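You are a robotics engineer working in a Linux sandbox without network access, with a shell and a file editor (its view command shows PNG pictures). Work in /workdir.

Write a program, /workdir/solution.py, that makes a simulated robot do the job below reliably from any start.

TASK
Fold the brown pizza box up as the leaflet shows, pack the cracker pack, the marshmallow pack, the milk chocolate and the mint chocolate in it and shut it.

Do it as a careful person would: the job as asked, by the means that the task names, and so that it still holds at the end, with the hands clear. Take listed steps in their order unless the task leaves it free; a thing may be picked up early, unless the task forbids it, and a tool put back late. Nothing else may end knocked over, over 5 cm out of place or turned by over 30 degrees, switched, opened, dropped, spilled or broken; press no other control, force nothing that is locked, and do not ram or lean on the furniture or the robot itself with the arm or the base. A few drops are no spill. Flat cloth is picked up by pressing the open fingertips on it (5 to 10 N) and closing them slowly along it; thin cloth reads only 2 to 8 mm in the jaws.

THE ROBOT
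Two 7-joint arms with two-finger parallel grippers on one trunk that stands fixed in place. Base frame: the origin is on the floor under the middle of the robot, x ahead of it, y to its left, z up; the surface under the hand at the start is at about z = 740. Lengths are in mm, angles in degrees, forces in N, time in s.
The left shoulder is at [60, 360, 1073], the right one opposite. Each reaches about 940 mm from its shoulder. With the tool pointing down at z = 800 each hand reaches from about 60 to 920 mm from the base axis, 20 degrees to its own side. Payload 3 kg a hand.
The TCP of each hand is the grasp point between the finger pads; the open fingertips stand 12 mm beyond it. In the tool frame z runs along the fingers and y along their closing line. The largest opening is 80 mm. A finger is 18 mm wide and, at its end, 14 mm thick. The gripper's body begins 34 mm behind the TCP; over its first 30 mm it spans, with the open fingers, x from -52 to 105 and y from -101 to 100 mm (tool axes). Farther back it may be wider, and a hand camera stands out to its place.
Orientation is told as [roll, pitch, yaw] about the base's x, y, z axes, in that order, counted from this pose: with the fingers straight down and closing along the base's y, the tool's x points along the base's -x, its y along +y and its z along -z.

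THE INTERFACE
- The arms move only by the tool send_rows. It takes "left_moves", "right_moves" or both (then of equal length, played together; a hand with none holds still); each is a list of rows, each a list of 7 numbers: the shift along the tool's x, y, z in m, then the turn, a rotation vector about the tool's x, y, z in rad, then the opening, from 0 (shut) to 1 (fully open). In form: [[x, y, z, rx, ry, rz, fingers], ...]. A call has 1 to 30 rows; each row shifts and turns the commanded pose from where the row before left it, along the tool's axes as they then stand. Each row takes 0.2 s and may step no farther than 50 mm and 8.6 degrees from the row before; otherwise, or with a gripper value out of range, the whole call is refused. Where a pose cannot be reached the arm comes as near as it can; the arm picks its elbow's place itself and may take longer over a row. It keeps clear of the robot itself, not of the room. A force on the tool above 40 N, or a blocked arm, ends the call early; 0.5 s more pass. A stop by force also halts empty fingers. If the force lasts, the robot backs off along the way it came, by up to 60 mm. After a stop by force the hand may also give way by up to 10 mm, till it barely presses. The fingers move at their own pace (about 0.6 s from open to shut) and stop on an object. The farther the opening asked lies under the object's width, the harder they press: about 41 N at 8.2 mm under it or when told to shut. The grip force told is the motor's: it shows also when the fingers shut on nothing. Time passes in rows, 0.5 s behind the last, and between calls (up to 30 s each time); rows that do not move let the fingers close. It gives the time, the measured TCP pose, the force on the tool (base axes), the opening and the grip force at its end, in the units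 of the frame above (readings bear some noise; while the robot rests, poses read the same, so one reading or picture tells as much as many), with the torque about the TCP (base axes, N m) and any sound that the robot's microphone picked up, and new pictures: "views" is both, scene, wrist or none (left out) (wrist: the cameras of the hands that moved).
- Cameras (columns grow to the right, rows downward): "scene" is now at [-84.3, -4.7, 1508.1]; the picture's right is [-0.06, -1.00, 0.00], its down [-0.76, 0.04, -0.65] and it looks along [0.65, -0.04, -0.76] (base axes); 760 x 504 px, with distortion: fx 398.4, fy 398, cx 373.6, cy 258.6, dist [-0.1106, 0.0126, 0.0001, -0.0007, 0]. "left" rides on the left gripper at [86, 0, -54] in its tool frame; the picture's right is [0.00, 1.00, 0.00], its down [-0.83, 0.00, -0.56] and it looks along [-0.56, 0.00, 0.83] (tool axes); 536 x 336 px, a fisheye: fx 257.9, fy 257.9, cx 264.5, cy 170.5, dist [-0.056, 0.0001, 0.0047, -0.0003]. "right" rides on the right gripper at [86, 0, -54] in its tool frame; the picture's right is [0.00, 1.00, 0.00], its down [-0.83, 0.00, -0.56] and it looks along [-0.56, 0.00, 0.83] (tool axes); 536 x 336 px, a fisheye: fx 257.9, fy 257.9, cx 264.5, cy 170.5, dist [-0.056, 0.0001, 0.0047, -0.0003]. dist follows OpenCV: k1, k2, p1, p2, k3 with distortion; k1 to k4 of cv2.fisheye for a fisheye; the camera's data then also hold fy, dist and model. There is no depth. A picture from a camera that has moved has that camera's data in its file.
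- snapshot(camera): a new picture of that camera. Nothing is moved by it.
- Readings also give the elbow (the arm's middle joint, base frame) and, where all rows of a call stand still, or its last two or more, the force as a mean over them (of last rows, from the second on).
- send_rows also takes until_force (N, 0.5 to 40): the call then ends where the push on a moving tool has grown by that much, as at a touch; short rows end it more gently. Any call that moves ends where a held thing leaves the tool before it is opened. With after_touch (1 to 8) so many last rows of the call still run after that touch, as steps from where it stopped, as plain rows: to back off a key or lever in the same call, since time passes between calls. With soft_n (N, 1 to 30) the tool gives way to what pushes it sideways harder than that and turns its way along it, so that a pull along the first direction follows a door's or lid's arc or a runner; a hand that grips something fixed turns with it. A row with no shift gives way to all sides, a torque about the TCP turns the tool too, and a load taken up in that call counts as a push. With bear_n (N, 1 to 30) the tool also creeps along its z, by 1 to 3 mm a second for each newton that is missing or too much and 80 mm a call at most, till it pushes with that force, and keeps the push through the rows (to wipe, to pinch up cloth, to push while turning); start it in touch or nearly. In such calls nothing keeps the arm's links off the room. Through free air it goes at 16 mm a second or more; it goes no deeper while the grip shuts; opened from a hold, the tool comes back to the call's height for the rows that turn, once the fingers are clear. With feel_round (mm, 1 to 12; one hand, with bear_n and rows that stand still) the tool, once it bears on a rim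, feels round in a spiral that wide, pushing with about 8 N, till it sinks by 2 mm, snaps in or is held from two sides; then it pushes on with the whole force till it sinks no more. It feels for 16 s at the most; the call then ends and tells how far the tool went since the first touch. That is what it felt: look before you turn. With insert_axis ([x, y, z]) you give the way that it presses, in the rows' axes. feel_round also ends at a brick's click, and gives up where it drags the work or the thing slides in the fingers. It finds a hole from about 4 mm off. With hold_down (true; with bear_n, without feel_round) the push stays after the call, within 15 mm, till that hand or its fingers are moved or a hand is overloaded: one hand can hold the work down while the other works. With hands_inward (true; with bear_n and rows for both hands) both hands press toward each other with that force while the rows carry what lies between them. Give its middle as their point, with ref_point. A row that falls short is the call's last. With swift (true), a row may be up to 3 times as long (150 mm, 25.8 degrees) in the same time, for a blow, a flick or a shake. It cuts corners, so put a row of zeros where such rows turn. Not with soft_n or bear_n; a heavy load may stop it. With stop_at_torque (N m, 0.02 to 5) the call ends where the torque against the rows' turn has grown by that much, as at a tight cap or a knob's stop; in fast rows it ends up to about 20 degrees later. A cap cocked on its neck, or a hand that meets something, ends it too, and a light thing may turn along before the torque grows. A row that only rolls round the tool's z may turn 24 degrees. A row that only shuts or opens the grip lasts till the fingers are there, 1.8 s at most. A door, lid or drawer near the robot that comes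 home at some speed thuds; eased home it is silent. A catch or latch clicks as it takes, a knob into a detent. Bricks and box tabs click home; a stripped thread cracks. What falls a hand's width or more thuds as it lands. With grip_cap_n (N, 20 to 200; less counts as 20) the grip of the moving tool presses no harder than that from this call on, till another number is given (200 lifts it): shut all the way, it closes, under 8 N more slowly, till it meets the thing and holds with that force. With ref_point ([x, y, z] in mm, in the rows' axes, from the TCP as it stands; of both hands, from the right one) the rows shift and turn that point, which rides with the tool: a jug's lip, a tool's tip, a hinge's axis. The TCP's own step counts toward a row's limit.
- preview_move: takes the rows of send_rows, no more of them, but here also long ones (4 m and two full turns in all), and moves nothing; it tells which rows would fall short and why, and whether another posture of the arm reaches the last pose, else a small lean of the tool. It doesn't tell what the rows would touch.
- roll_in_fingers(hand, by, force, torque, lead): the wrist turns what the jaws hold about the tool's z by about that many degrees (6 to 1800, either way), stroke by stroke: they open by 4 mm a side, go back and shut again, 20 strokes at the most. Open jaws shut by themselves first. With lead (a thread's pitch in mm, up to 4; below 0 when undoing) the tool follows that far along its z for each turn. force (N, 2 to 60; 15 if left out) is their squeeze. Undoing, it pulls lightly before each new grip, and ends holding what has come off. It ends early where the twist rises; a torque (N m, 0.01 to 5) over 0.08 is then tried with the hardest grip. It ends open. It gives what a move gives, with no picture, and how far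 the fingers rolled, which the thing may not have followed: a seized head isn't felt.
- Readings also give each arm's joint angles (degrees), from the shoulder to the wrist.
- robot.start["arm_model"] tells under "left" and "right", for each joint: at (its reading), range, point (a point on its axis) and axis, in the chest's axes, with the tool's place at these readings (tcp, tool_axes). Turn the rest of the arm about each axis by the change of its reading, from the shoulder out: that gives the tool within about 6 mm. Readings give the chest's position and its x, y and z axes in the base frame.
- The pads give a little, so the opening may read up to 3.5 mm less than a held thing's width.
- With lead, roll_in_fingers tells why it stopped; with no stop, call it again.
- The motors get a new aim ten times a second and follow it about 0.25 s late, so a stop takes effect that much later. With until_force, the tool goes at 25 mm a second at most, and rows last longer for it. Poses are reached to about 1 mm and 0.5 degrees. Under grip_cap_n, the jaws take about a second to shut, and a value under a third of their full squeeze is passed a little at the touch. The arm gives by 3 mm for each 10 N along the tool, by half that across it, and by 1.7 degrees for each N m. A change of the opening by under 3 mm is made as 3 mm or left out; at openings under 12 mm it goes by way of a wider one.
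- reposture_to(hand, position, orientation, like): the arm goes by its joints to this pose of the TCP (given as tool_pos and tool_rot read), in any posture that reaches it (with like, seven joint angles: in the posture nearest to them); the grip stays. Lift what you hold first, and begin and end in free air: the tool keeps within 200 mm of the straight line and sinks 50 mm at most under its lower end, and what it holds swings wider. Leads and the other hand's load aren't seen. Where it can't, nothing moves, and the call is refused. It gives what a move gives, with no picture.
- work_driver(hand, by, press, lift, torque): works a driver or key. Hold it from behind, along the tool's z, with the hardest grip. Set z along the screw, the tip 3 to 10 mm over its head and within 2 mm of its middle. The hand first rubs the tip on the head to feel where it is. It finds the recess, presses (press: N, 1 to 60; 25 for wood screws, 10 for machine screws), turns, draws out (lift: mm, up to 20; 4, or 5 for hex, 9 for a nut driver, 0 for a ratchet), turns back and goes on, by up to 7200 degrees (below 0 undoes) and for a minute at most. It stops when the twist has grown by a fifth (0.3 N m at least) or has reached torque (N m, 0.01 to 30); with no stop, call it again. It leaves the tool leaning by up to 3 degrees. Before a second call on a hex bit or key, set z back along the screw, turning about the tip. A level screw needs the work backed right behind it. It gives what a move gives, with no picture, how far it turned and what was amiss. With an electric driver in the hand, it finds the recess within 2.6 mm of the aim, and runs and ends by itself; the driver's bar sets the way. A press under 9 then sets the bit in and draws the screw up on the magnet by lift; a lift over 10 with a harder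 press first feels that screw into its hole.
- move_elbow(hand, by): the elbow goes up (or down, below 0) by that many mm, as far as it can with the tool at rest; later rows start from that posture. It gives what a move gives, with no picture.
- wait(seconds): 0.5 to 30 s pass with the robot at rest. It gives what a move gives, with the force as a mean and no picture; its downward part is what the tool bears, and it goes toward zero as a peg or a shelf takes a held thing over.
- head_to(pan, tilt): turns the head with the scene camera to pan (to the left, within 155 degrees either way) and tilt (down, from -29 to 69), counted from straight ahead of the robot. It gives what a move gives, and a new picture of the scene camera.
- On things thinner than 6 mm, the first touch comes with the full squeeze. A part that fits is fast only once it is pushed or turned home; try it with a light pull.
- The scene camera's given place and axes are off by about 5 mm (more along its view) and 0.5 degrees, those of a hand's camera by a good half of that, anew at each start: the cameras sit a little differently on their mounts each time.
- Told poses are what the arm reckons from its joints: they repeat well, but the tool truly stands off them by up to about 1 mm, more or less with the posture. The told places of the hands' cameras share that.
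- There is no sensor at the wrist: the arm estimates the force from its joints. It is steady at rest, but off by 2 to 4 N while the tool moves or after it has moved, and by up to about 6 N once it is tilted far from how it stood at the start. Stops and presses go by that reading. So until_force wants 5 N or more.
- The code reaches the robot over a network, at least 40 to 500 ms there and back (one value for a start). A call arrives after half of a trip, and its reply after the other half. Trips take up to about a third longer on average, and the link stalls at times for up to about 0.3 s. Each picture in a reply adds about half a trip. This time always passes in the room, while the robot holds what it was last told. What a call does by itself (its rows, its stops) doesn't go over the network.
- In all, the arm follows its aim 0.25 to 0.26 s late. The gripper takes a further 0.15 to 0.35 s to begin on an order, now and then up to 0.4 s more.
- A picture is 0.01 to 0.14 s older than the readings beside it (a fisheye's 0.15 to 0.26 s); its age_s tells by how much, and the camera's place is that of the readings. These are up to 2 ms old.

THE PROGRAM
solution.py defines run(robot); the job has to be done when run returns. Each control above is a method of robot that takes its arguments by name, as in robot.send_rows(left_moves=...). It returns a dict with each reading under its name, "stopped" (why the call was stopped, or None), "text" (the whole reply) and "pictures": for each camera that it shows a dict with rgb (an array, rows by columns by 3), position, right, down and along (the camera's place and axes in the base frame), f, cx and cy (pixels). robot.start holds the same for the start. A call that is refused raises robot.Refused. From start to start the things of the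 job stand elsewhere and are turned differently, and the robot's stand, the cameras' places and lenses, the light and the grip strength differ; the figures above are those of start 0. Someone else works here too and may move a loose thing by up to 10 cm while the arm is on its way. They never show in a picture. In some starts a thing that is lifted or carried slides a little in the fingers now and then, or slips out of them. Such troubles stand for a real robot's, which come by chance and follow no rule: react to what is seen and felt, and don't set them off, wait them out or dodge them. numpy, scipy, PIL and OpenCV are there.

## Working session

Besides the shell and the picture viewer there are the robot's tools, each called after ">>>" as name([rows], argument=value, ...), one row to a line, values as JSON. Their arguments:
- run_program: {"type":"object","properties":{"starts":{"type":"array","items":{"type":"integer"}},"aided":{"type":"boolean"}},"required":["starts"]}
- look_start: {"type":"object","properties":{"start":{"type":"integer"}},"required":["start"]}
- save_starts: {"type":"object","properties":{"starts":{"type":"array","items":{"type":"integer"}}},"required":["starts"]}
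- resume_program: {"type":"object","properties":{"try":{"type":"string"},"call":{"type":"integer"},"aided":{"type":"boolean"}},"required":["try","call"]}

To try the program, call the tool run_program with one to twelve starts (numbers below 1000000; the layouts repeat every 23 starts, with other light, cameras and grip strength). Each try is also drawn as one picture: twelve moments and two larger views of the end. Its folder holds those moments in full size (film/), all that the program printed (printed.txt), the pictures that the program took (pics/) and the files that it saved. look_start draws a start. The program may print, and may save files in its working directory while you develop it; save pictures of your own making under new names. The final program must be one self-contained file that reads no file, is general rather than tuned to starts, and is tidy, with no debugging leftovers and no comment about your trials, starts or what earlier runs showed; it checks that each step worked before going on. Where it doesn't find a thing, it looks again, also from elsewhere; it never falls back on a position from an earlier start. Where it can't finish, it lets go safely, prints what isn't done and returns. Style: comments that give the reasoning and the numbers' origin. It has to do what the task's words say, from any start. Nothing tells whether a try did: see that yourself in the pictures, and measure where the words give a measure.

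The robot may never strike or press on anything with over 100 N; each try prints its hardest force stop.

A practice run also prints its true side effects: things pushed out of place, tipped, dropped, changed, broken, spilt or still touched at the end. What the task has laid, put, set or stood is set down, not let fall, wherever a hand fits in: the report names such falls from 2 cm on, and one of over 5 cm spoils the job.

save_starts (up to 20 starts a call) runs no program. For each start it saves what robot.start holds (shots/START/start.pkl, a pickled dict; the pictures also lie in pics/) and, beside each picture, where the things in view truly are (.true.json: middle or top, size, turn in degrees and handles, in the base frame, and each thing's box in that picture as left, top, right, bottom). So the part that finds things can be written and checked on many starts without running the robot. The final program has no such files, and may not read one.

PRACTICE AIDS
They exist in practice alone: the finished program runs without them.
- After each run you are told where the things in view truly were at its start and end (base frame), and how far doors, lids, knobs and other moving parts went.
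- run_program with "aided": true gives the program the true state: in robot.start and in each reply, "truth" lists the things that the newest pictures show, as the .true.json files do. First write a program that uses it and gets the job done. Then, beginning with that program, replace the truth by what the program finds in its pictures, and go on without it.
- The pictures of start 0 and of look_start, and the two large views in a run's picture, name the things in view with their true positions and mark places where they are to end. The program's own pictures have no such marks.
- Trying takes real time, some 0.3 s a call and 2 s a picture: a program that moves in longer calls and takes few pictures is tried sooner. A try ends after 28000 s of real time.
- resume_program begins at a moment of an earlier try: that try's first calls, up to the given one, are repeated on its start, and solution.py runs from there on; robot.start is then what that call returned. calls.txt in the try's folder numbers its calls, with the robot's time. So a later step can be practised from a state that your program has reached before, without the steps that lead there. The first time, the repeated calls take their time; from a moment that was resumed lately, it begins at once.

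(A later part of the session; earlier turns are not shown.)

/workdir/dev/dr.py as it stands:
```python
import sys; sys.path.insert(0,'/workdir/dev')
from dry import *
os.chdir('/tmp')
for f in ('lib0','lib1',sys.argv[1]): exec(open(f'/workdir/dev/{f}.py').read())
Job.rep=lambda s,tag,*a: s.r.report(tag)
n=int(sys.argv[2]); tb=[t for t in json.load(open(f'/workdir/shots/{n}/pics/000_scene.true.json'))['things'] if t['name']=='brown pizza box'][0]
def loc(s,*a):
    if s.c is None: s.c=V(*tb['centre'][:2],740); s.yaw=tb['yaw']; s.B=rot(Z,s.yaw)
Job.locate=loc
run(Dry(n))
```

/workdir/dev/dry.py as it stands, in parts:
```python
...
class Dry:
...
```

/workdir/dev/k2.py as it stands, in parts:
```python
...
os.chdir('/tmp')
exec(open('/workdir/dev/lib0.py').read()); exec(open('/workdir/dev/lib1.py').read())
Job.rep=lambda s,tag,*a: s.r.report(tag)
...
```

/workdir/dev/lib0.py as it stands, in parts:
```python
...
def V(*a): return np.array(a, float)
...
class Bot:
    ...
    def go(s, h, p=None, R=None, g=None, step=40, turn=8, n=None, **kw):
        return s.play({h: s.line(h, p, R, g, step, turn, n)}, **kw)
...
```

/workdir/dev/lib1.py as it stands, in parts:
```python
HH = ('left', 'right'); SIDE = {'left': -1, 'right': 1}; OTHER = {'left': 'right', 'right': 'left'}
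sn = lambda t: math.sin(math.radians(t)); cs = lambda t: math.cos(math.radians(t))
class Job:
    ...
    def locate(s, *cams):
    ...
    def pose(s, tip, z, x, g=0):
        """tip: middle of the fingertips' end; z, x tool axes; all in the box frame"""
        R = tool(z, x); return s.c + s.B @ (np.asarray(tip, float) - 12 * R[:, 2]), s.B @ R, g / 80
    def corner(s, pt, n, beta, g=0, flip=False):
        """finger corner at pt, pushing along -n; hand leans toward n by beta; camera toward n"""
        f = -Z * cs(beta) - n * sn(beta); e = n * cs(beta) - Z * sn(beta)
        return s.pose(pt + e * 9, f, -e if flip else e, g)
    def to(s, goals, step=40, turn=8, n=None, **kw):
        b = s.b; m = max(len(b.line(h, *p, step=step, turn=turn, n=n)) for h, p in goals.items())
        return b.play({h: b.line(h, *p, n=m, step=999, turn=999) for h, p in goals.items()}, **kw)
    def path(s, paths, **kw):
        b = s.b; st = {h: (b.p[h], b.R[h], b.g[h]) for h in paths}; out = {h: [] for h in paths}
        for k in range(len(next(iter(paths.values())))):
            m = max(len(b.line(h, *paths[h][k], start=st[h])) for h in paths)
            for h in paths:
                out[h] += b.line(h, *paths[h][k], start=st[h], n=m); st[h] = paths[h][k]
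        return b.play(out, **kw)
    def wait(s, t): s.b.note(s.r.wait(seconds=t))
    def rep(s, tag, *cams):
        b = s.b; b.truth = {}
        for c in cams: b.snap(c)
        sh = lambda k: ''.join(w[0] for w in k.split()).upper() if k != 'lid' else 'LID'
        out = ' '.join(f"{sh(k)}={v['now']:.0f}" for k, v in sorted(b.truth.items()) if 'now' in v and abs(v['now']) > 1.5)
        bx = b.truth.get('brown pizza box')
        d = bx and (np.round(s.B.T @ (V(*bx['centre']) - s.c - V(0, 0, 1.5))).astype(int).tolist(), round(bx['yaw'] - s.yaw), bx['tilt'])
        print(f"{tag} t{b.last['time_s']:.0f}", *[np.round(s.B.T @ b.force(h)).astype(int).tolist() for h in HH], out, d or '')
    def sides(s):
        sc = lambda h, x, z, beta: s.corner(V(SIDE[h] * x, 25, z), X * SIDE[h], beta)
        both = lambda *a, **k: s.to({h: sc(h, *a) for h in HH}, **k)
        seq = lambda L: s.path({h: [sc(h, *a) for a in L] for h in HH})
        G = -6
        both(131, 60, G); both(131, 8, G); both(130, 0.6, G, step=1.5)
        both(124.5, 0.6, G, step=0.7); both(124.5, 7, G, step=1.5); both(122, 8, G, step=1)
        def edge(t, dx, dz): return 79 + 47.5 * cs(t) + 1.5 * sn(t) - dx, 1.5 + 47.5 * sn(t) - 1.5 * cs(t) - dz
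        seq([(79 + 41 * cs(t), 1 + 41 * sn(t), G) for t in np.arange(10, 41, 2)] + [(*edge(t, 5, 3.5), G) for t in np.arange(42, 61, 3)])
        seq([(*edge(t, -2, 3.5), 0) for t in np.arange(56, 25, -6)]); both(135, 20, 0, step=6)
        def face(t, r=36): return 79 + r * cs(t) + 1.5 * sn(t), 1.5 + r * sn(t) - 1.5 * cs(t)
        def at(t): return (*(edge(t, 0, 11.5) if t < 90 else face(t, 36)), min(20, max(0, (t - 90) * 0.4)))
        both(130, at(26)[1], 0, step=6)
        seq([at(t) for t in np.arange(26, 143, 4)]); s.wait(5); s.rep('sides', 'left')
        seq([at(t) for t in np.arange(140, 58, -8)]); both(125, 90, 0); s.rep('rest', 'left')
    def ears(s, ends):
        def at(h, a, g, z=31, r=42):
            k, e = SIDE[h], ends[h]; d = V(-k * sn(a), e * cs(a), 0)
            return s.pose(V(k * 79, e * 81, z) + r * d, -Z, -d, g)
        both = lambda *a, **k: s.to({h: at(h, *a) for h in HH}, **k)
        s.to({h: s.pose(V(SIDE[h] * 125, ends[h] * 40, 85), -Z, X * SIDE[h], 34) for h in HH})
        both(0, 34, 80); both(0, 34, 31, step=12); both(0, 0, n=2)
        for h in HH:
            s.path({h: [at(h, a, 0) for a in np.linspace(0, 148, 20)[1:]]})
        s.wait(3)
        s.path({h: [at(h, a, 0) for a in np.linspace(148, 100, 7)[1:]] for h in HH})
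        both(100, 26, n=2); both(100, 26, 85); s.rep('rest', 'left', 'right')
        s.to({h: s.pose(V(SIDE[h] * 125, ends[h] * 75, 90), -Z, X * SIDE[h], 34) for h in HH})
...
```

>>> resume_program(try="028_start17", call=114, aided=true)

```text
start 17: the program ran to its end; ended at 187 s after 25 calls; force stops 1, the hardest at 40 N; side effects: smores lid is still touched; picture: runs/029_start17/film.png
truly, at the start (base frame, mm): brown pizza box middle [447.0, -141.0, 741.0], turned -92.0 degrees; cracker pack middle [753.0, 64.0, 751.0], turned 23.0 degrees; brown pizza box inside top [449.0, -141.0, 743.0], turned -92.0 degrees; marshmallow pack middle [484.0, 157.0, 752.0], turned -56.0 degrees; milk chocolate middle [607.0, 43.0, 748.0], turned -151.0 degrees; mint chocolate middle [442.0, 52.0, 748.0], turned -12.0 degrees; brown pizza box right side middle [443.0, -244.0, 741.0], turned to 0.0 degrees (shut 90.0, open 0.0); brown pizza box right back ear middle [550.0, -248.0, 741.0], turned to 0.0 degrees (shut 90.0, open 0.0); brown pizza box back wall middle [555.0, -145.0, 741.0], turned to -0.0 degrees (shut 90.0, open 0.0); brown pizza box right front ear middle [333.0, -239.0, 741.0], turned to -0.0 degrees (shut 90.0, open 0.0); brown pizza box front wall middle [339.0, -136.0, 741.0], turned to -0.0 degrees (shut 90.0, open 0.0); brown pizza box right lid wing middle [657.0, -243.0, 741.0], turned to 0.0 degrees (shut 90.0, open 0.0); brown pizza box wall top middle [311.0, -135.0, 741.0], turned to -0.0 degrees (shut 90.0, open 0.0); brown pizza box left side middle [451.0, -38.0, 741.0], turned to 0.0 degrees (shut 90.0, open 0.0); brown pizza box lid middle [658.0, -150.0, 741.0], turned to 0.0 degrees (shut 90.0, open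 0.0); brown pizza box inner wall middle [285.0, -134.0, 741.0], turned to -0.0 degrees (shut 90.0, open 0.0)
truly, at the end (base frame, mm): brown pizza box middle [493.0, -104.0, 742.0], turned -89.0 degrees; cracker pack middle [753.0, 66.0, 751.0], turned 21.0 degrees; brown pizza box inside top [494.0, -104.0, 743.0], turned -89.0 degrees; marshmallow pack middle [484.0, 157.0, 752.0], turned -56.0 degrees; milk chocolate middle [607.0, 50.0, 748.0], turned -157.0 degrees; mint chocolate middle [442.0, 52.0, 748.0], turned -12.0 degrees; brown pizza box lid middle [704.0, -102.0, 741.0], turned to 0.0 degrees (shut 90.0, open 0.0); brown pizza box wall top middle [412.0, -105.0, 790.0], turned to 78.3 degrees (shut 90.0, open 0.0); brown pizza box inner wall middle [416.0, -105.0, 767.0], turned to 100.7 degrees (shut 90.0, open 0.0); brown pizza box right lid wing middle [708.0, -195.0, 742.0], turned to 0.2 degrees (shut 90.0, open 0.0); brown pizza box front wall middle [408.0, -105.0, 766.0], turned to 89.5 degrees (shut 90.0, open 0.0); brown pizza box lid flap middle [802.0, -101.0, 742.0], turned to 0.1 degrees (shut 90.0, open 0.0); brown pizza box left front ear middle [411.0, -55.0, 766.0], turned to 89.6 degrees (shut 90.0, open 0.0); brown pizza box left lid wing middle [706.0, -9.0, 742.0], turned to 0.2 degrees (shut 90.0, open 0.0); brown pizza box back wall middle [601.0, -103.0, 741.0], turned to -0.0 degrees (shut 90.0, open 0.0); brown pizza box left side middle [492.0, -24.0, 766.0], turned to 88.6 degrees (shut 90.0, open 0.0)
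truly, parts that move: brown pizza box right side turns from 90 (shut) to 0 (open) degrees: 0 at the start, 0 to 91 on the way, 89.2 at the end; brown pizza box right back ear turns from 90 (shut) to 0 (open) degrees: 0 at the start, 0 to 0 on the way, 0 at the end; brown pizza box back wall turns from 90 (shut) to 0 (open) degrees: -0 at the start, -0 to 0.3 on the way, -0 at the end; brown pizza box right front ear turns from 90 (shut) to 0 (open) degrees: -0 at the start, -0 to 105 on the way, 89.8 at the end; brown pizza box front wall turns from 90 (shut) to 0 (open) degrees: -0 at the start, -0 to 90.5 on the way, 89.5 at the end; brown pizza box right lid wing turns from 90 (shut) to 0 (open) degrees: 0 at the start, 0 to 0.2 on the way, 0.2 at the end; brown pizza box wall top turns from 90 (shut) to 0 (open) degrees: -0 at the start, -0 to 97.8 on the way, 78.3 at the end; brown pizza box left side turns from 90 (shut) to 0 (open) degrees: 0 at the start, 0 to 91.3 on the way, 88.6 at the end
[ 494.7 -103.4  740. ] -89.49313337303691
(-57, -90, 18, 8) 31.5 t171 [-4, 1, 3] [2, -3, 4] FW=89 IW=56 LFE=90 LS=91 RS=91 WT=97 ([1, 0, 0], 0, 0)
(-57, -90, 10, 8) 31.5 t172 [0, 0, 4] [2, -2, 3] FW=89 IW=61 LFE=90 LS=91 RS=91 WT=98 ([1, 0, 0], 0, 0)
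(-66, -89, 10, 8) 26.4 t174 [-2, 3, 1] [1, -3, 4] FW=89 IW=71 LFE=90 LS=89 RS=89 WT=90 ([1, -3, 0], 0, 0)
(-72, -89, 10, 8) 20.0 t176 [-2, 2, 1] [2, -3, 4] FW=89 IW=93 LFE=90 LS=88 WT=76 ([1, -3, 0], 0, 0)
(-77, -88, 10, 8) 13.2 t178 [-2, 0, 2] [2, -2, 2] FW=90 IW=108 LFE=90 LS=88 WT=70 ([1, -2, 0], 0, 0)
(-82, -83, 10, 8) 10.8 t179 [-1, -1, 3] [2, -2, 3] FW=90 IW=107 LFE=90 LS=88 WT=73 ([1, -2, 0], 0, 0)
(-77, -88, 10, 4) 11.2 t181 [-2, 2, 2] [1, -2, 3] FW=90 IW=102 LFE=90 LS=89 WT=77 ([1, -2, 0], 0, 0)
(-75, -90, 10, 4) 15.4 t182 [-1, 0, 2] [2, -2, 3] FW=90 IW=101 LFE=90 LS=89 WT=78 ([1, -2, 0], 0, 0)
(-72, -93, 10, 0) 21.3 t184 [0, -1, 1] [1, -2, 2] FW=90 IW=101 LFE=90 LS=89 WT=78 ([1, -2, 0], 0, 0)
open t186 [-1, 0, 1] [2, -2, 3] FW=90 IW=101 LFE=90 LS=89 WT=78 ([1, -2, 0], 0, 0)
rest t187 [0, 0, 0] [2, -2, 2] FW=90 IW=101 LFE=90 LS=89 WT=78 ([1, -2, 0], 0, 0)
```

```bash
cd /workdir
python3 - <<'E'
s=open('/workdir/dev/lib1.py').read()
a=s.index("    def sides(s):"); b=s.index("    def ears(s, ends):")
s=s[:a]+'''    def sides(s, X0=79, L=47.5, y=25, peak=142, hold=5):
        sc = lambda h, x, z, beta: s.corner(V(SIDE[h] * x, y, z), X * SIDE[h], beta)
        both = lambda *a, **k: s.to({h: sc(h, *a) for h in HH}, **k)
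        seq = lambda L: s.path({h: [sc(h, *a) for a in L] for h in HH})
        G = -6; E = X0 + L
        both(E + 4.5, 60, G); both(E + 4.5, 8, G); both(E + 3.5, 0.6, G, step=1.5)
        both(E - 2, 0.6, G, step=0.7); both(E - 2, 7, G, step=1.5); both(E - 4.5, 8, G, step=1); s.rep('lift', 'left')
        def edge(t, dx, dz): return X0 + L * cs(t) + 1.5 * sn(t) - dx, 1.5 + L * sn(t) - 1.5 * cs(t) - dz
        seq([(X0 + (L - 6.5) * cs(t), 1 + (L - 6.5) * sn(t), G) for t in np.arange(10, 41, 2)] + [(*edge(t, 5, 3.5), G) for t in np.arange(42, 61, 3)]); s.rep('60', 'left')
        seq([(*edge(t, -2, 3.5), 0) for t in np.arange(56, 25, -6)]); both(E + 8.5, 20, 0, step=6)
        def face(t, r): return X0 + r * cs(t) + 1.5 * sn(t), 1.5 + r * sn(t) - 1.5 * cs(t)
        def at(t): return (*(edge(t, 0, 11.5) if t < 90 else face(t, L - 11.5)), min(20, max(0, (t - 90) * 0.4)))
        both(E + 3.5, at(26)[1], 0, step=6)
        seq([at(t) for t in np.arange(26, peak + 1, 4)]); s.wait(hold); s.rep('sides', 'left')
        seq([at(t) for t in np.arange(peak - 2, 0.42 * peak, -8)]); both(E, 90, 0); s.rep('rest', 'left')
'''+s[b:]
open('/workdir/dev/lib1.py','w').write(s)
E
cat > dev/e14.py <<'E'
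LIKE = [-25, 30, 53, 133, -42, 36, -36]
def sounds(r): return [l for l in r['text'].split('\n') if 'sound' in l or 'click' in l or 'hear' in l]
def lid_point(a, b, d, r):
    """point d along the lid from its hinge, r off its inner side; back wall at a, lid crease at b"""
    e = a + b
    return 84 + 49 * cs(a) + d * cs(e) - r * sn(e), 1.5 + 49 * sn(a) + d * sn(e) + r * cs(e)
def lift(s, K, x=72, d=120, r=13):
    at = lambda h, x, a, b: s.corner(V(SIDE[h] * x, *lid_point(a, b, d, r)), X * SIDE[h], 40)
    s.to({h: s.corner(V(SIDE[h] * 125, 253, 70), X * SIDE[h], 40) for h in HH})
    s.to({h: at(h, 100, *K[0]) for h in HH}); s.to({h: at(h, x, *K[0]) for h in HH}, step=4); s.rep('grip', 'left', 'scene')
    for p, q in zip(K, K[1:]):
        s.path({h: [at(h, x, *k) for k in np.linspace(p, q, 12)[1:]] for h in HH}); s.rep(q, 'left', 'scene')
    s.to({h: at(h, 100, *K[-1]) for h in HH}, step=4); s.rep('rest', 'left', 'scene')
def run(robot):
    s = Job(robot); s.locate('left', 'scene'); b = s.b; print(s.c, s.yaw)
    b.go('right', b.p['right'] + V(0, -60, 100))
    top = lambda z: s.pose(V(0, -80.5, z), -Z, -X, 0)
    s.path({'left': [top(100), top(56)]}); r = s.to({'left': top(42)}, step=2); s.rep('press', 'left'); print(sounds(r)); s.to({'left': top(100)}); s.rep('rest', 'left', 'scene')
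    s.locate()
    s.to({h: s.corner(V(SIDE[h] * 119, 227, 90), X * SIDE[h], 0) for h in HH})
    s.sides(74.5, 40, 227, 102, 1)
    lift(s, [(0, 0), (40, 5), (88, 10), (88, 50), (88, 68)])
E
python3 - <<'E'
s=open('/workdir/dev/dr.py').read()
s=s.replace("run(Dry(n))","""q=None
if len(sys.argv)>3:
    import re,glob
    v=list(map(int,re.findall(r'-?\\d+',open(glob.glob(f'/workdir/runs/{sys.argv[3]}*/joints.txt')[0]).readlines()[-1]))); q={'left':v[4:11],'right':v[14:21]}
    tb={'centre':list(map(float,sys.argv[4].split(','))),'yaw':-90}
run(Dry(n,q))""")
open('/workdir/dev/dr.py','w').write(s)
E
python3 dev/dr.py e14 17 029 493,-104 | cut -c1-150; cat dev/lib0.py dev/lib1.py dev/e14.py > solution.py; tail -1 runs/029_start17/calls.txt
```

```text
[ 493. -104.  740.] -90
press          t   5 gap   88 (9, 22, [[427, -104, 850], [711, -129, 793]]) err 0 lim 36r2 [10, 43, 42, 116, -46, 39, -7] [-37, 56, 54, 102, -13, 37, 
[]
rest           t   7 gap  116 (8, 8, [[412, -104, 852], [711, -169, 860]]) err 0 lim 43r2 [5, 37, 48, 118, -40, 44, -11] [-37, 56, 54, 102, -13, 37, -
lift           t  19 gap   89 (16, 16, [[720, 14, 761], [720, -222, 761]]) err 0 lim 30l2 [8, 68, 34, 65, -43, 62, -43] [-10, 53, 26, 92, -38, 46, -54
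60             t  25 gap   51 (16, 16, [[720, -6, 785], [720, -202, 785]]) err 0 lim 30l2 [10, 68, 35, 62, -42, 65, -43] [-9, 51, 28, 92, -37, 49, -54
sides          t  36 gap   60 (10, 10, [[720, -19, 782], [720, -189, 782]]) err 0 lim 30l2 [5, 69, 39, 66, -39, 56, -45] [-15, 53, 33, 93, -32, 43, -5
rest           t  40 gap   60 (10, 10, [[720, -20, 782], [720, -188, 782]]) err 0 lim 30l2 [0, 59, 40, 74, -39, 61, -45] [-18, 44, 34, 97, -31, 49, -6
grip           t  45 gap  145 (17, 19, [[746, -17, 758], [746, -191, 758]]) err 0 lim 16l2 [-12, 83, 56, 71, -27, 35, -69] [-33, 72, 50, 88, -12, 37, 
(40, 5)        t  48 gap  145 (17, 19, [[690, -17, 870], [690, -191, 870]]) err 0 lim 17l2 [-23, 67, 60, 95, -26, 31, -60] [-45, 56, 59, 108, -9, 36, 
(88, 10)       t  51 gap  145 (17, 19, [[549, -17, 911], [549, -191, 911]]) err 0 lim 34l2 [-35, 51, 66, 126, -27, 16, -49] [-68, 44, 76, 139, -5, 26,
(88, 50)       t  54 gap  145 (17, 19, [[514, -17, 896], [514, -191, 896]]) err 0 lim 23r4 [-31, 48, 60, 136, -30, 3, -46] [-70, 44, 73, 151, -7, 15, 
(88, 68)       t  58 gap  145 (17, 19, [[464, -17, 831], [464, -191, 831]]) err 0 lim 21r4 [-25, 49, 54, 138, -31, -3, -46] [-66, 46, 67, 153, -8, 10,
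rest           t  60 gap  153 (17, 19, [[464, -13, 831], [464, -195, 831]]) err 0 lim 20r4 [-31, 49, 55, 140, -32, -2, -48] [-71, 46, 68, 154, -9, 13,
139 187.1 s snapshot
```

```bash
cd /workdir; ls; ls dev
```

```text
dev
pics
runs
shots
solution.py
start0
dr.py
dry.py
e1.py
e10.py
e11.py
e12.py
e13.py
e14.py
e2.py
e3.py
e4.py
e5.py
e6.py
e7.py
e8.py
e9.py
k1.py
k2.py
kin.py
lib0.py
lib1.py
mont.py
top.py
viz.py
```

```bash
cd /workdir; cat dev/lib0.py dev/lib1.py; cat dev/e14.py
```

```text
import json, math, time
import numpy as np, cv2
from scipy.spatial.transform import Rotation as Rot
from PIL import Image
np.set_printoptions(precision=1, suppress=True, linewidth=160)
R0 = np.diag([-1.0, 1.0, -1.0])
def rot(axis, deg):
    a = np.asarray(axis, float)
    return Rot.from_rotvec(a / np.linalg.norm(a) * math.radians(deg)).as_matrix()
X, Y, Z = np.eye(3)
def rpy2R(r): return Rot.from_euler('xyz', r, degrees=True).as_matrix() @ R0
def R2rpy(R): return Rot.from_matrix(R @ R0.T).as_euler('xyz', degrees=True)
def V(*a): return np.array(a, float)
def unit(v): return np.asarray(v, float) / np.linalg.norm(v)
class Bot:
    def __init__(s, robot):
        s.r = robot; s.last = robot.start; s.p = {}; s.R = {}; s.g = {}
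        s.truth = {}
        s.note(robot.start)
        for h in ('left', 'right'):
            s.sync(h); s.g[h] = min(1, s.last[h + '_opening'] / 80)
    def note(s, rep):
        for t in rep.get('truth', []) or []:
            s.truth[t['name'].replace('brown pizza box ', '')] = t
        if 'left_tool_pos' in rep:
            s.last = rep
            with open('joints.txt', 'a') as f: print(round(rep['time_s']), *[np.round(rep[h + k]).astype(int).tolist() for h in ('left', 'right') for k in ('_tool_pos', '_joint angles')], file=f)
        return rep
    def pos(s, h): return np.array(s.last[h + '_tool_pos'], float)
    def ori(s, h): return rpy2R(s.last[h + '_tool_rot'])
    def force(s, h): return np.array(s.last[h + '_contact_force'], float)
    def sync(s, h): s.p[h] = s.pos(h); s.R[h] = s.ori(h)
    def line(s, h, p=None, R=None, g=None, step=40, turn=8, n=None, start=None):
        p0, Ra, g0 = start or (s.p[h], s.R[h], s.g[h])
        p = p0 if p is None else np.asarray(p, float); R = Ra if R is None else R; g = g0 if g is None else g
        rv = Rot.from_matrix(Ra.T @ R).as_rotvec()
        m = max(1, math.ceil(np.linalg.norm(p - p0) / step), math.ceil(math.degrees(np.linalg.norm(rv)) / turn), n or 1)
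        return [(p0 + (p - p0) * k / m, Ra @ Rot.from_rotvec(rv * k / m).as_matrix(), g) for k in range(1, m + 1)]
    def rows(s, h, path):
        p, R = s.p[h], s.R[h]; out = []
        for q, Q, g in path:
            out.append([*map(float, R.T @ (q - p) / 1000), *map(float, Rot.from_matrix(R.T @ Q).as_rotvec()), float(np.clip(g, 0, 1))])
            p, R = q, Q
        return out
    def play(s, paths, **kw):
        n = max(len(v) for v in paths.values())
        paths = {h: list(v) + [v[-1]] * (n - len(v)) for h, v in paths.items()}
        views = kw.pop('views', None)
        for i in range(0, n, 30):
            args = {h + '_moves': s.rows(h, v[i:i + 30]) for h, v in paths.items()}
            if views and i + 30 >= n: args['views'] = views
            rep = s.note(s.r.send_rows(**args, **kw))
            for h, v in paths.items():
                s.p[h], s.R[h], s.g[h] = v[i:i + 30][-1]
            if rep['stopped']:
                print('   STOP', rep['stopped'].replace('the readings are from after the stop','').replace('the force on the tool','F')[11:200], rep['text'] if 'right hand' in rep['stopped'] and 'right' not in paths else '')
                for h in paths: s.sync(h)
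                break
            off = max(np.linalg.norm(s.pos(h) - s.p[h]) for h in paths)
            if 'short' in rep['text'] or 'now the measured' in rep['text'] or off > 14:
                print('   SHORT', round(off), [l[:230] for l in rep['text'].split('\n') if 'short' in l or 'measured' in l])
                for h in paths: s.sync(h)
        return rep
    def go(s, h, p=None, R=None, g=None, step=40, turn=8, n=None, **kw):
        return s.play({h: s.line(h, p, R, g, step, turn, n)}, **kw)
    def snap(s, cam): return s.note(s.r.snapshot(camera=cam))['pictures'][cam]
CAM_P = V(86, 0, -54)
CAM_R = np.array([[0, 1, 0], [-0.8263, 0, -0.5632], [-0.5632, 0, 0.8263]]).T
def cam_pose(c, along, down):
    a = unit(along); d = unit(down - a * (a @ down)); r = np.cross(d, a)
    R = np.array([r, d, a]).T @ CAM_R.T
    u, _, vt = np.linalg.svd(R); R = u @ vt
    return c - R @ CAM_P, R
def tool(z, x):
    z = unit(z); x = unit(x - z * (z @ x)); return np.array([x, np.cross(z, x), z]).T
def angles(b, *cams):
    b.truth = {}
    for c in cams or ('scene',): b.snap(c)
    out = {k: v['now'] for k, v in b.truth.items() if 'now' in v and abs(v['now']) > 0.5}
    bx = b.truth.get('brown pizza box')
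    print('    T', round(b.last['time_s']), out, bx and (bx['centre'], bx['yaw'], bx['tilt']))
def touch(b, h, depth=15, f=6):
    rep = b.go(h, b.p[h] - Z * depth, step=2, until_force=f)
    print('   touch', h, b.pos(h), b.force(h), bool(rep['stopped']))
    return rep
HH = ('left', 'right'); SIDE = {'left': -1, 'right': 1}; OTHER = {'left': 'right', 'right': 'left'}
sn = lambda t: math.sin(math.radians(t)); cs = lambda t: math.cos(math.radians(t))
class Job:
    def __init__(s, robot):
        s.b = Bot(robot); s.r = robot; s.c = None
    def locate(s, *cams):
        b = s.b
        if cams:
            b.truth = {}
            for c in cams: b.snap(c)
        t = b.truth
        piv = {'front wall': (0, -84), 'back wall': (0, 84), 'left side': (-79, 2), 'right side': (79, 2)}
        if abs(t.get('back wall', {}).get('now', 9)) < 3:
            piv['lid'] = (0, 133)
            if abs(t.get('lid', {}).get('now', 9)) < 3: piv.update({'lid flap': (0, 292)})
        if abs(t.get('front wall', {}).get('now', 9)) < 3: piv.update({'wall top': (0, -132), 'inner wall': (0, -139)})
        P = [(complex(*v), complex(*t[k]['pivot'][:2])) for k, v in piv.items() if k in t]
        if len(P) < 2: print('   cannot locate'); return
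        a, q = np.array(P).T; r = np.sum((q - q.mean()) * np.conj(a - a.mean())); r /= abs(r); o = q.mean() - r * a.mean()
        s.c = V(o.real, o.imag, 740); s.yaw = np.degrees(np.angle(r)); s.B = rot(Z, s.yaw)
    def pose(s, tip, z, x, g=0):
        """tip: middle of the fingertips' end; z, x tool axes; all in the box frame"""
        R = tool(z, x); return s.c + s.B @ (np.asarray(tip, float) - 12 * R[:, 2]), s.B @ R, g / 80
    def corner(s, pt, n, beta, g=0, flip=False):
        """finger corner at pt, pushing along -n; hand leans toward n by beta; camera toward n"""
        f = -Z * cs(beta) - n * sn(beta); e = n * cs(beta) - Z * sn(beta)
        return s.pose(pt + e * 9, f, -e if flip else e, g)
    def to(s, goals, step=40, turn=8, n=None, **kw):
        b = s.b; m = max(len(b.line(h, *p, step=step, turn=turn, n=n)) for h, p in goals.items())
        return b.play({h: b.line(h, *p, n=m, step=999, turn=999) for h, p in goals.items()}, **kw)
    def path(s, paths, **kw):
        b = s.b; st = {h: (b.p[h], b.R[h], b.g[h]) for h in paths}; out = {h: [] for h in paths}
        for k in range(len(next(iter(paths.values())))):
            m = max(len(b.line(h, *paths[h][k], start=st[h])) for h in paths)
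            for h in paths:
                out[h] += b.line(h, *paths[h][k], start=st[h], n=m); st[h] = paths[h][k]
        return b.play(out, **kw)
    def wait(s, t): s.b.note(s.r.wait(seconds=t))
    def rep(s, tag, *cams):
        b = s.b; b.truth = {}
        for c in cams: b.snap(c)
        sh = lambda k: ''.join(w[0] for w in k.split()).upper() if k != 'lid' else 'LID'
        out = ' '.join(f"{sh(k)}={v['now']:.0f}" for k, v in sorted(b.truth.items()) if 'now' in v and abs(v['now']) > 1.5)
        bx = b.truth.get('brown pizza box')
        d = bx and (np.round(s.B.T @ (V(*bx['centre']) - s.c - V(0, 0, 1.5))).astype(int).tolist(), round(bx['yaw'] - s.yaw), bx['tilt'])
        print(f"{tag} t{b.last['time_s']:.0f}", *[np.round(s.B.T @ b.force(h)).astype(int).tolist() for h in HH], out, d or '')
    def sides(s, X0=79, L=47.5, y=25, peak=142, hold=5):
        sc = lambda h, x, z, beta: s.corner(V(SIDE[h] * x, y, z), X * SIDE[h], beta)
        both = lambda *a, **k: s.to({h: sc(h, *a) for h in HH}, **k)
        seq = lambda L: s.path({h: [sc(h, *a) for a in L] for h in HH})
        G = -6; E = X0 + L
        both(E + 4.5, 60, G); both(E + 4.5, 8, G); both(E + 3.5, 0.6, G, step=1.5)
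        both(E - 2, 0.6, G, step=0.7); both(E - 2, 7, G, step=1.5); both(E - 4.5, 8, G, step=1); s.rep('lift', 'left')
        def edge(t, dx, dz): return X0 + L * cs(t) + 1.5 * sn(t) - dx, 1.5 + L * sn(t) - 1.5 * cs(t) - dz
        seq([(X0 + (L - 6.5) * cs(t), 1 + (L - 6.5) * sn(t), G) for t in np.arange(10, 41, 2)] + [(*edge(t, 5, 3.5), G) for t in np.arange(42, 61, 3)]); s.rep('60', 'left')
        seq([(*edge(t, -2, 3.5), 0) for t in np.arange(56, 25, -6)]); both(E + 8.5, 20, 0, step=6)
        def face(t, r): return X0 + r * cs(t) + 1.5 * sn(t), 1.5 + r * sn(t) - 1.5 * cs(t)
        def at(t): return (*(edge(t, 0, 11.5) if t < 90 else face(t, L - 11.5)), min(20, max(0, (t - 90) * 0.4)))
        both(E + 3.5, at(26)[1], 0, step=6)
        seq([at(t) for t in np.arange(26, peak + 1, 4)]); s.wait(hold); s.rep('sides', 'left')
        seq([at(t) for t in np.arange(peak - 2, 0.42 * peak, -8)]); both(E, 90, 0); s.rep('rest', 'left')
    def ears(s, ends):
        def at(h, a, g, z=31, r=42):
            k, e = SIDE[h], ends[h]; d = V(-k * sn(a), e * cs(a), 0)
            return s.pose(V(k * 79, e * 81, z) + r * d, -Z, -d, g)
        both = lambda *a, **k: s.to({h: at(h, *a) for h in HH}, **k)
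        s.to({h: s.pose(V(SIDE[h] * 125, ends[h] * 40, 85), -Z, X * SIDE[h], 34) for h in HH})
        both(0, 34, 80); both(0, 34, 31, step=12); both(0, 0, n=2)
        for h in HH:
            s.path({h: [at(h, a, 0) for a in np.linspace(0, 148, 20)[1:]]})
        s.wait(3)
        s.path({h: [at(h, a, 0) for a in np.linspace(148, 100, 7)[1:]] for h in HH})
        both(100, 26, n=2); both(100, 26, 85); s.rep('rest', 'left', 'right')
        s.to({h: s.pose(V(SIDE[h] * 125, ends[h] * 75, 90), -Z, X * SIDE[h], 34) for h in HH})
    def ready(s, h, pose, like):
        b = s.b; b.note(s.r.reposture_to(hand=h, position=list(map(float, pose[0])), orientation=list(map(float, R2rpy(pose[1]))), like=like)); b.sync(h)
    def hold(s, h, x, y, lean=30, press=7):
        at = lambda z: s.corner(V(x, y, z), X * SIDE[h], -lean, 80) if lean < 0 else s.pose(V(x, y, z + 9 * sn(lean)), -Z * cs(lean) - X * SIDE[h] * sn(lean), X * SIDE[h], 80)
        s.path({h: [at(90), at(12)]}); s.to({h: at(3 - press)}, step=4)
        return at
    def carry(s, c, yaw, y=25):
        at = lambda h, x, z: s.corner(V(SIDE[h] * x, y, z), X * SIDE[h], -3)
        both = lambda *a, **k: s.to({h: at(h, *a) for h in HH}, **k)
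        both(133, 60); both(133, 8); both(133, 1, step=2); both(124, 1, step=1.5); both(124, 6, step=2); s.rep('lift', 'left')
        c0, y0 = s.c, s.yaw; P = {h: [] for h in HH}; n = int(max(np.linalg.norm(V(*c, 740) - c0) / 10, abs(yaw - y0) / 3)) + 1
        for k in np.linspace(0, 1, n + 1)[1:]:
            s.c = c0 + (V(*c, 740) - c0) * k; s.yaw = y0 + (yaw - y0) * k; s.B = rot(Z, s.yaw)
            for h in HH: P[h].append(at(h, 124, 6))
        s.path(P); s.rep('carried', 'left')
        both(124, 1, step=2); both(133, 1, step=3); both(133, 60)
    def chain(s, h):
        sc = lambda y, z, beta=0: s.corner(V(0, y, z), -Y, beta)
        s.path({h: [sc(-194, 90), sc(-194, 20)]}); s.to({h: sc(-194, -8)}, step=8)
        s.to({h: sc(-180, -8)}, step=2)
        s.to({h: sc(-177, 18)}, step=3)
        arc = lambda t, d=5: sc(-84 - 98 * cs(t) + d, -5 + 99 * sn(t), -np.clip((t - 55) * 0.55, 0, 25))
        s.path({h: [arc(t) for t in np.arange(18, 61, 3)]}); s.rep(60, h)
        s.path({h: [arc(t, 7) for t in np.arange(63, 100, 3)]}); s.wait(3); s.rep(99, h)
        s.path({h: [arc(t, -2) for t in np.arange(95, 44, -6)] + [sc(-170, 110)]}); s.rep('rest', h, 'scene')
    def crease(s, h):
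        def at(phi, psi, g=0, r=33):
            d = V(0, -cs(psi), sn(psi))
            return s.pose(V(0, -84 - 47.5 * cs(phi), 1.5 + 47.5 * sn(phi)) + r * d, -d, X * SIDE[h], g)
        s.path({h: [at(55, 58, 60, 80)]}); s.to({h: at(55, 58, 60)}, step=12); s.to({h: at(55, 58, 0)}, n=2); s.rep(f"grip {s.b.last[h + '_opening']}", h)
        for a, b in (((55, 58), (55, 100)), ((55, 100), (40, 128))):
            s.path({h: [at(*p) for p in np.linspace(a, b, 12)[1:]]}); s.rep(b, h, 'scene')
        s.wait(3)
        s.path({h: [at(*p) for p in np.linspace((40, 128), (48, 102), 6)[1:]]})
        s.to({h: at(48, 102, 30)}, n=2); s.to({h: at(48, 102, 30, 80)}); s.rep('rest', h, 'scene')
    def roll(s, h):
        # y, z of the leading (back) corner of the inner finger
        at = lambda y, z, g=50: s.pose(V(0, y - 14 - g / 2, z), -Z, X * SIDE[h], g)
        def on(phi, psi, r=42): return at(-84 - 47.5 * cs(phi) - r * cs(psi) - 1.5 * sn(psi) + 8 * max(0, psi - 140) / 40, 1.5 + 47.5 * sn(phi) + r * sn(psi) - 1.5 * cs(psi))
        s.path({h: [at(-135, 125), at(-135, 78)]})
        for a, b in (((48, 100), (76, 140)), ((76, 140), (90, 180))):
            s.path({h: [on(*p) for p in np.linspace(a, b, 12)]}); s.rep(b, h, 'scene')
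        for z in (40, 30, 22):
            s.to({h: at(-38, z)}, step=2); s.rep(z, h)
        fin = lambda g: s.pose(V(0, -89 + g / 2, 20), -Z, X * SIDE[h], g)
        for g in (28, 18): s.to({h: fin(g)}, n=6); s.rep(g, h)
        r = s.to({h: s.pose(V(0, -80.5, 20), -Z, X * SIDE[h], 6)}, n=8); s.rep(f"pinch {s.b.last[h + '_opening']}", h); print([l for l in r['text'].split('\n') if 'sound' in l or 'click' in l])
        s.to({h: s.pose(V(0, -80.5, 20), -Z, X * SIDE[h], 40)}, n=2); s.rep('open', h)
        s.to({h: s.pose(V(0, -80.5, 100), -Z, X * SIDE[h], 40)}); s.rep('rest', h, 'scene')
LIKE = [-25, 30, 53, 133, -42, 36, -36]
def sounds(r): return [l for l in r['text'].split('\n') if 'sound' in l or 'click' in l or 'hear' in l]
def lid_point(a, b, d, r):
    """point d along the lid from its hinge, r off its inner side; back wall at a, lid crease at b"""
    e = a + b
    return 84 + 49 * cs(a) + d * cs(e) - r * sn(e), 1.5 + 49 * sn(a) + d * sn(e) + r * cs(e)
def lift(s, K, x=72, d=120, r=13):
    at = lambda h, x, a, b: s.corner(V(SIDE[h] * x, *lid_point(a, b, d, r)), X * SIDE[h], 40)
    s.to({h: s.corner(V(SIDE[h] * 125, 253, 70), X * SIDE[h], 40) for h in HH})
    s.to({h: at(h, 100, *K[0]) for h in HH}); s.to({h: at(h, x, *K[0]) for h in HH}, step=4); s.rep('grip', 'left', 'scene')
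    for p, q in zip(K, K[1:]):
        s.path({h: [at(h, x, *k) for k in np.linspace(p, q, 12)[1:]] for h in HH}); s.rep(q, 'left', 'scene')
    s.to({h: at(h, 100, *K[-1]) for h in HH}, step=4); s.rep('rest', 'left', 'scene')
def run(robot):
    s = Job(robot); s.locate('left', 'scene'); b = s.b; print(s.c, s.yaw)
    b.go('right', b.p['right'] + V(0, -60, 100))
    top = lambda z: s.pose(V(0, -80.5, z), -Z, -X, 0)
    s.path({'left': [top(100), top(56)]}); r = s.to({'left': top(42)}, step=2); s.rep('press', 'left'); print(sounds(r)); s.to({'left': top(100)}); s.rep('rest', 'left', 'scene')
    s.locate()
    s.to({h: s.corner(V(SIDE[h] * 119, 227, 90), X * SIDE[h], 0) for h in HH})
    s.sides(74.5, 40, 227, 102, 1)
    lift(s, [(0, 0), (40, 5), (88, 10), (88, 50), (88, 68)])
```

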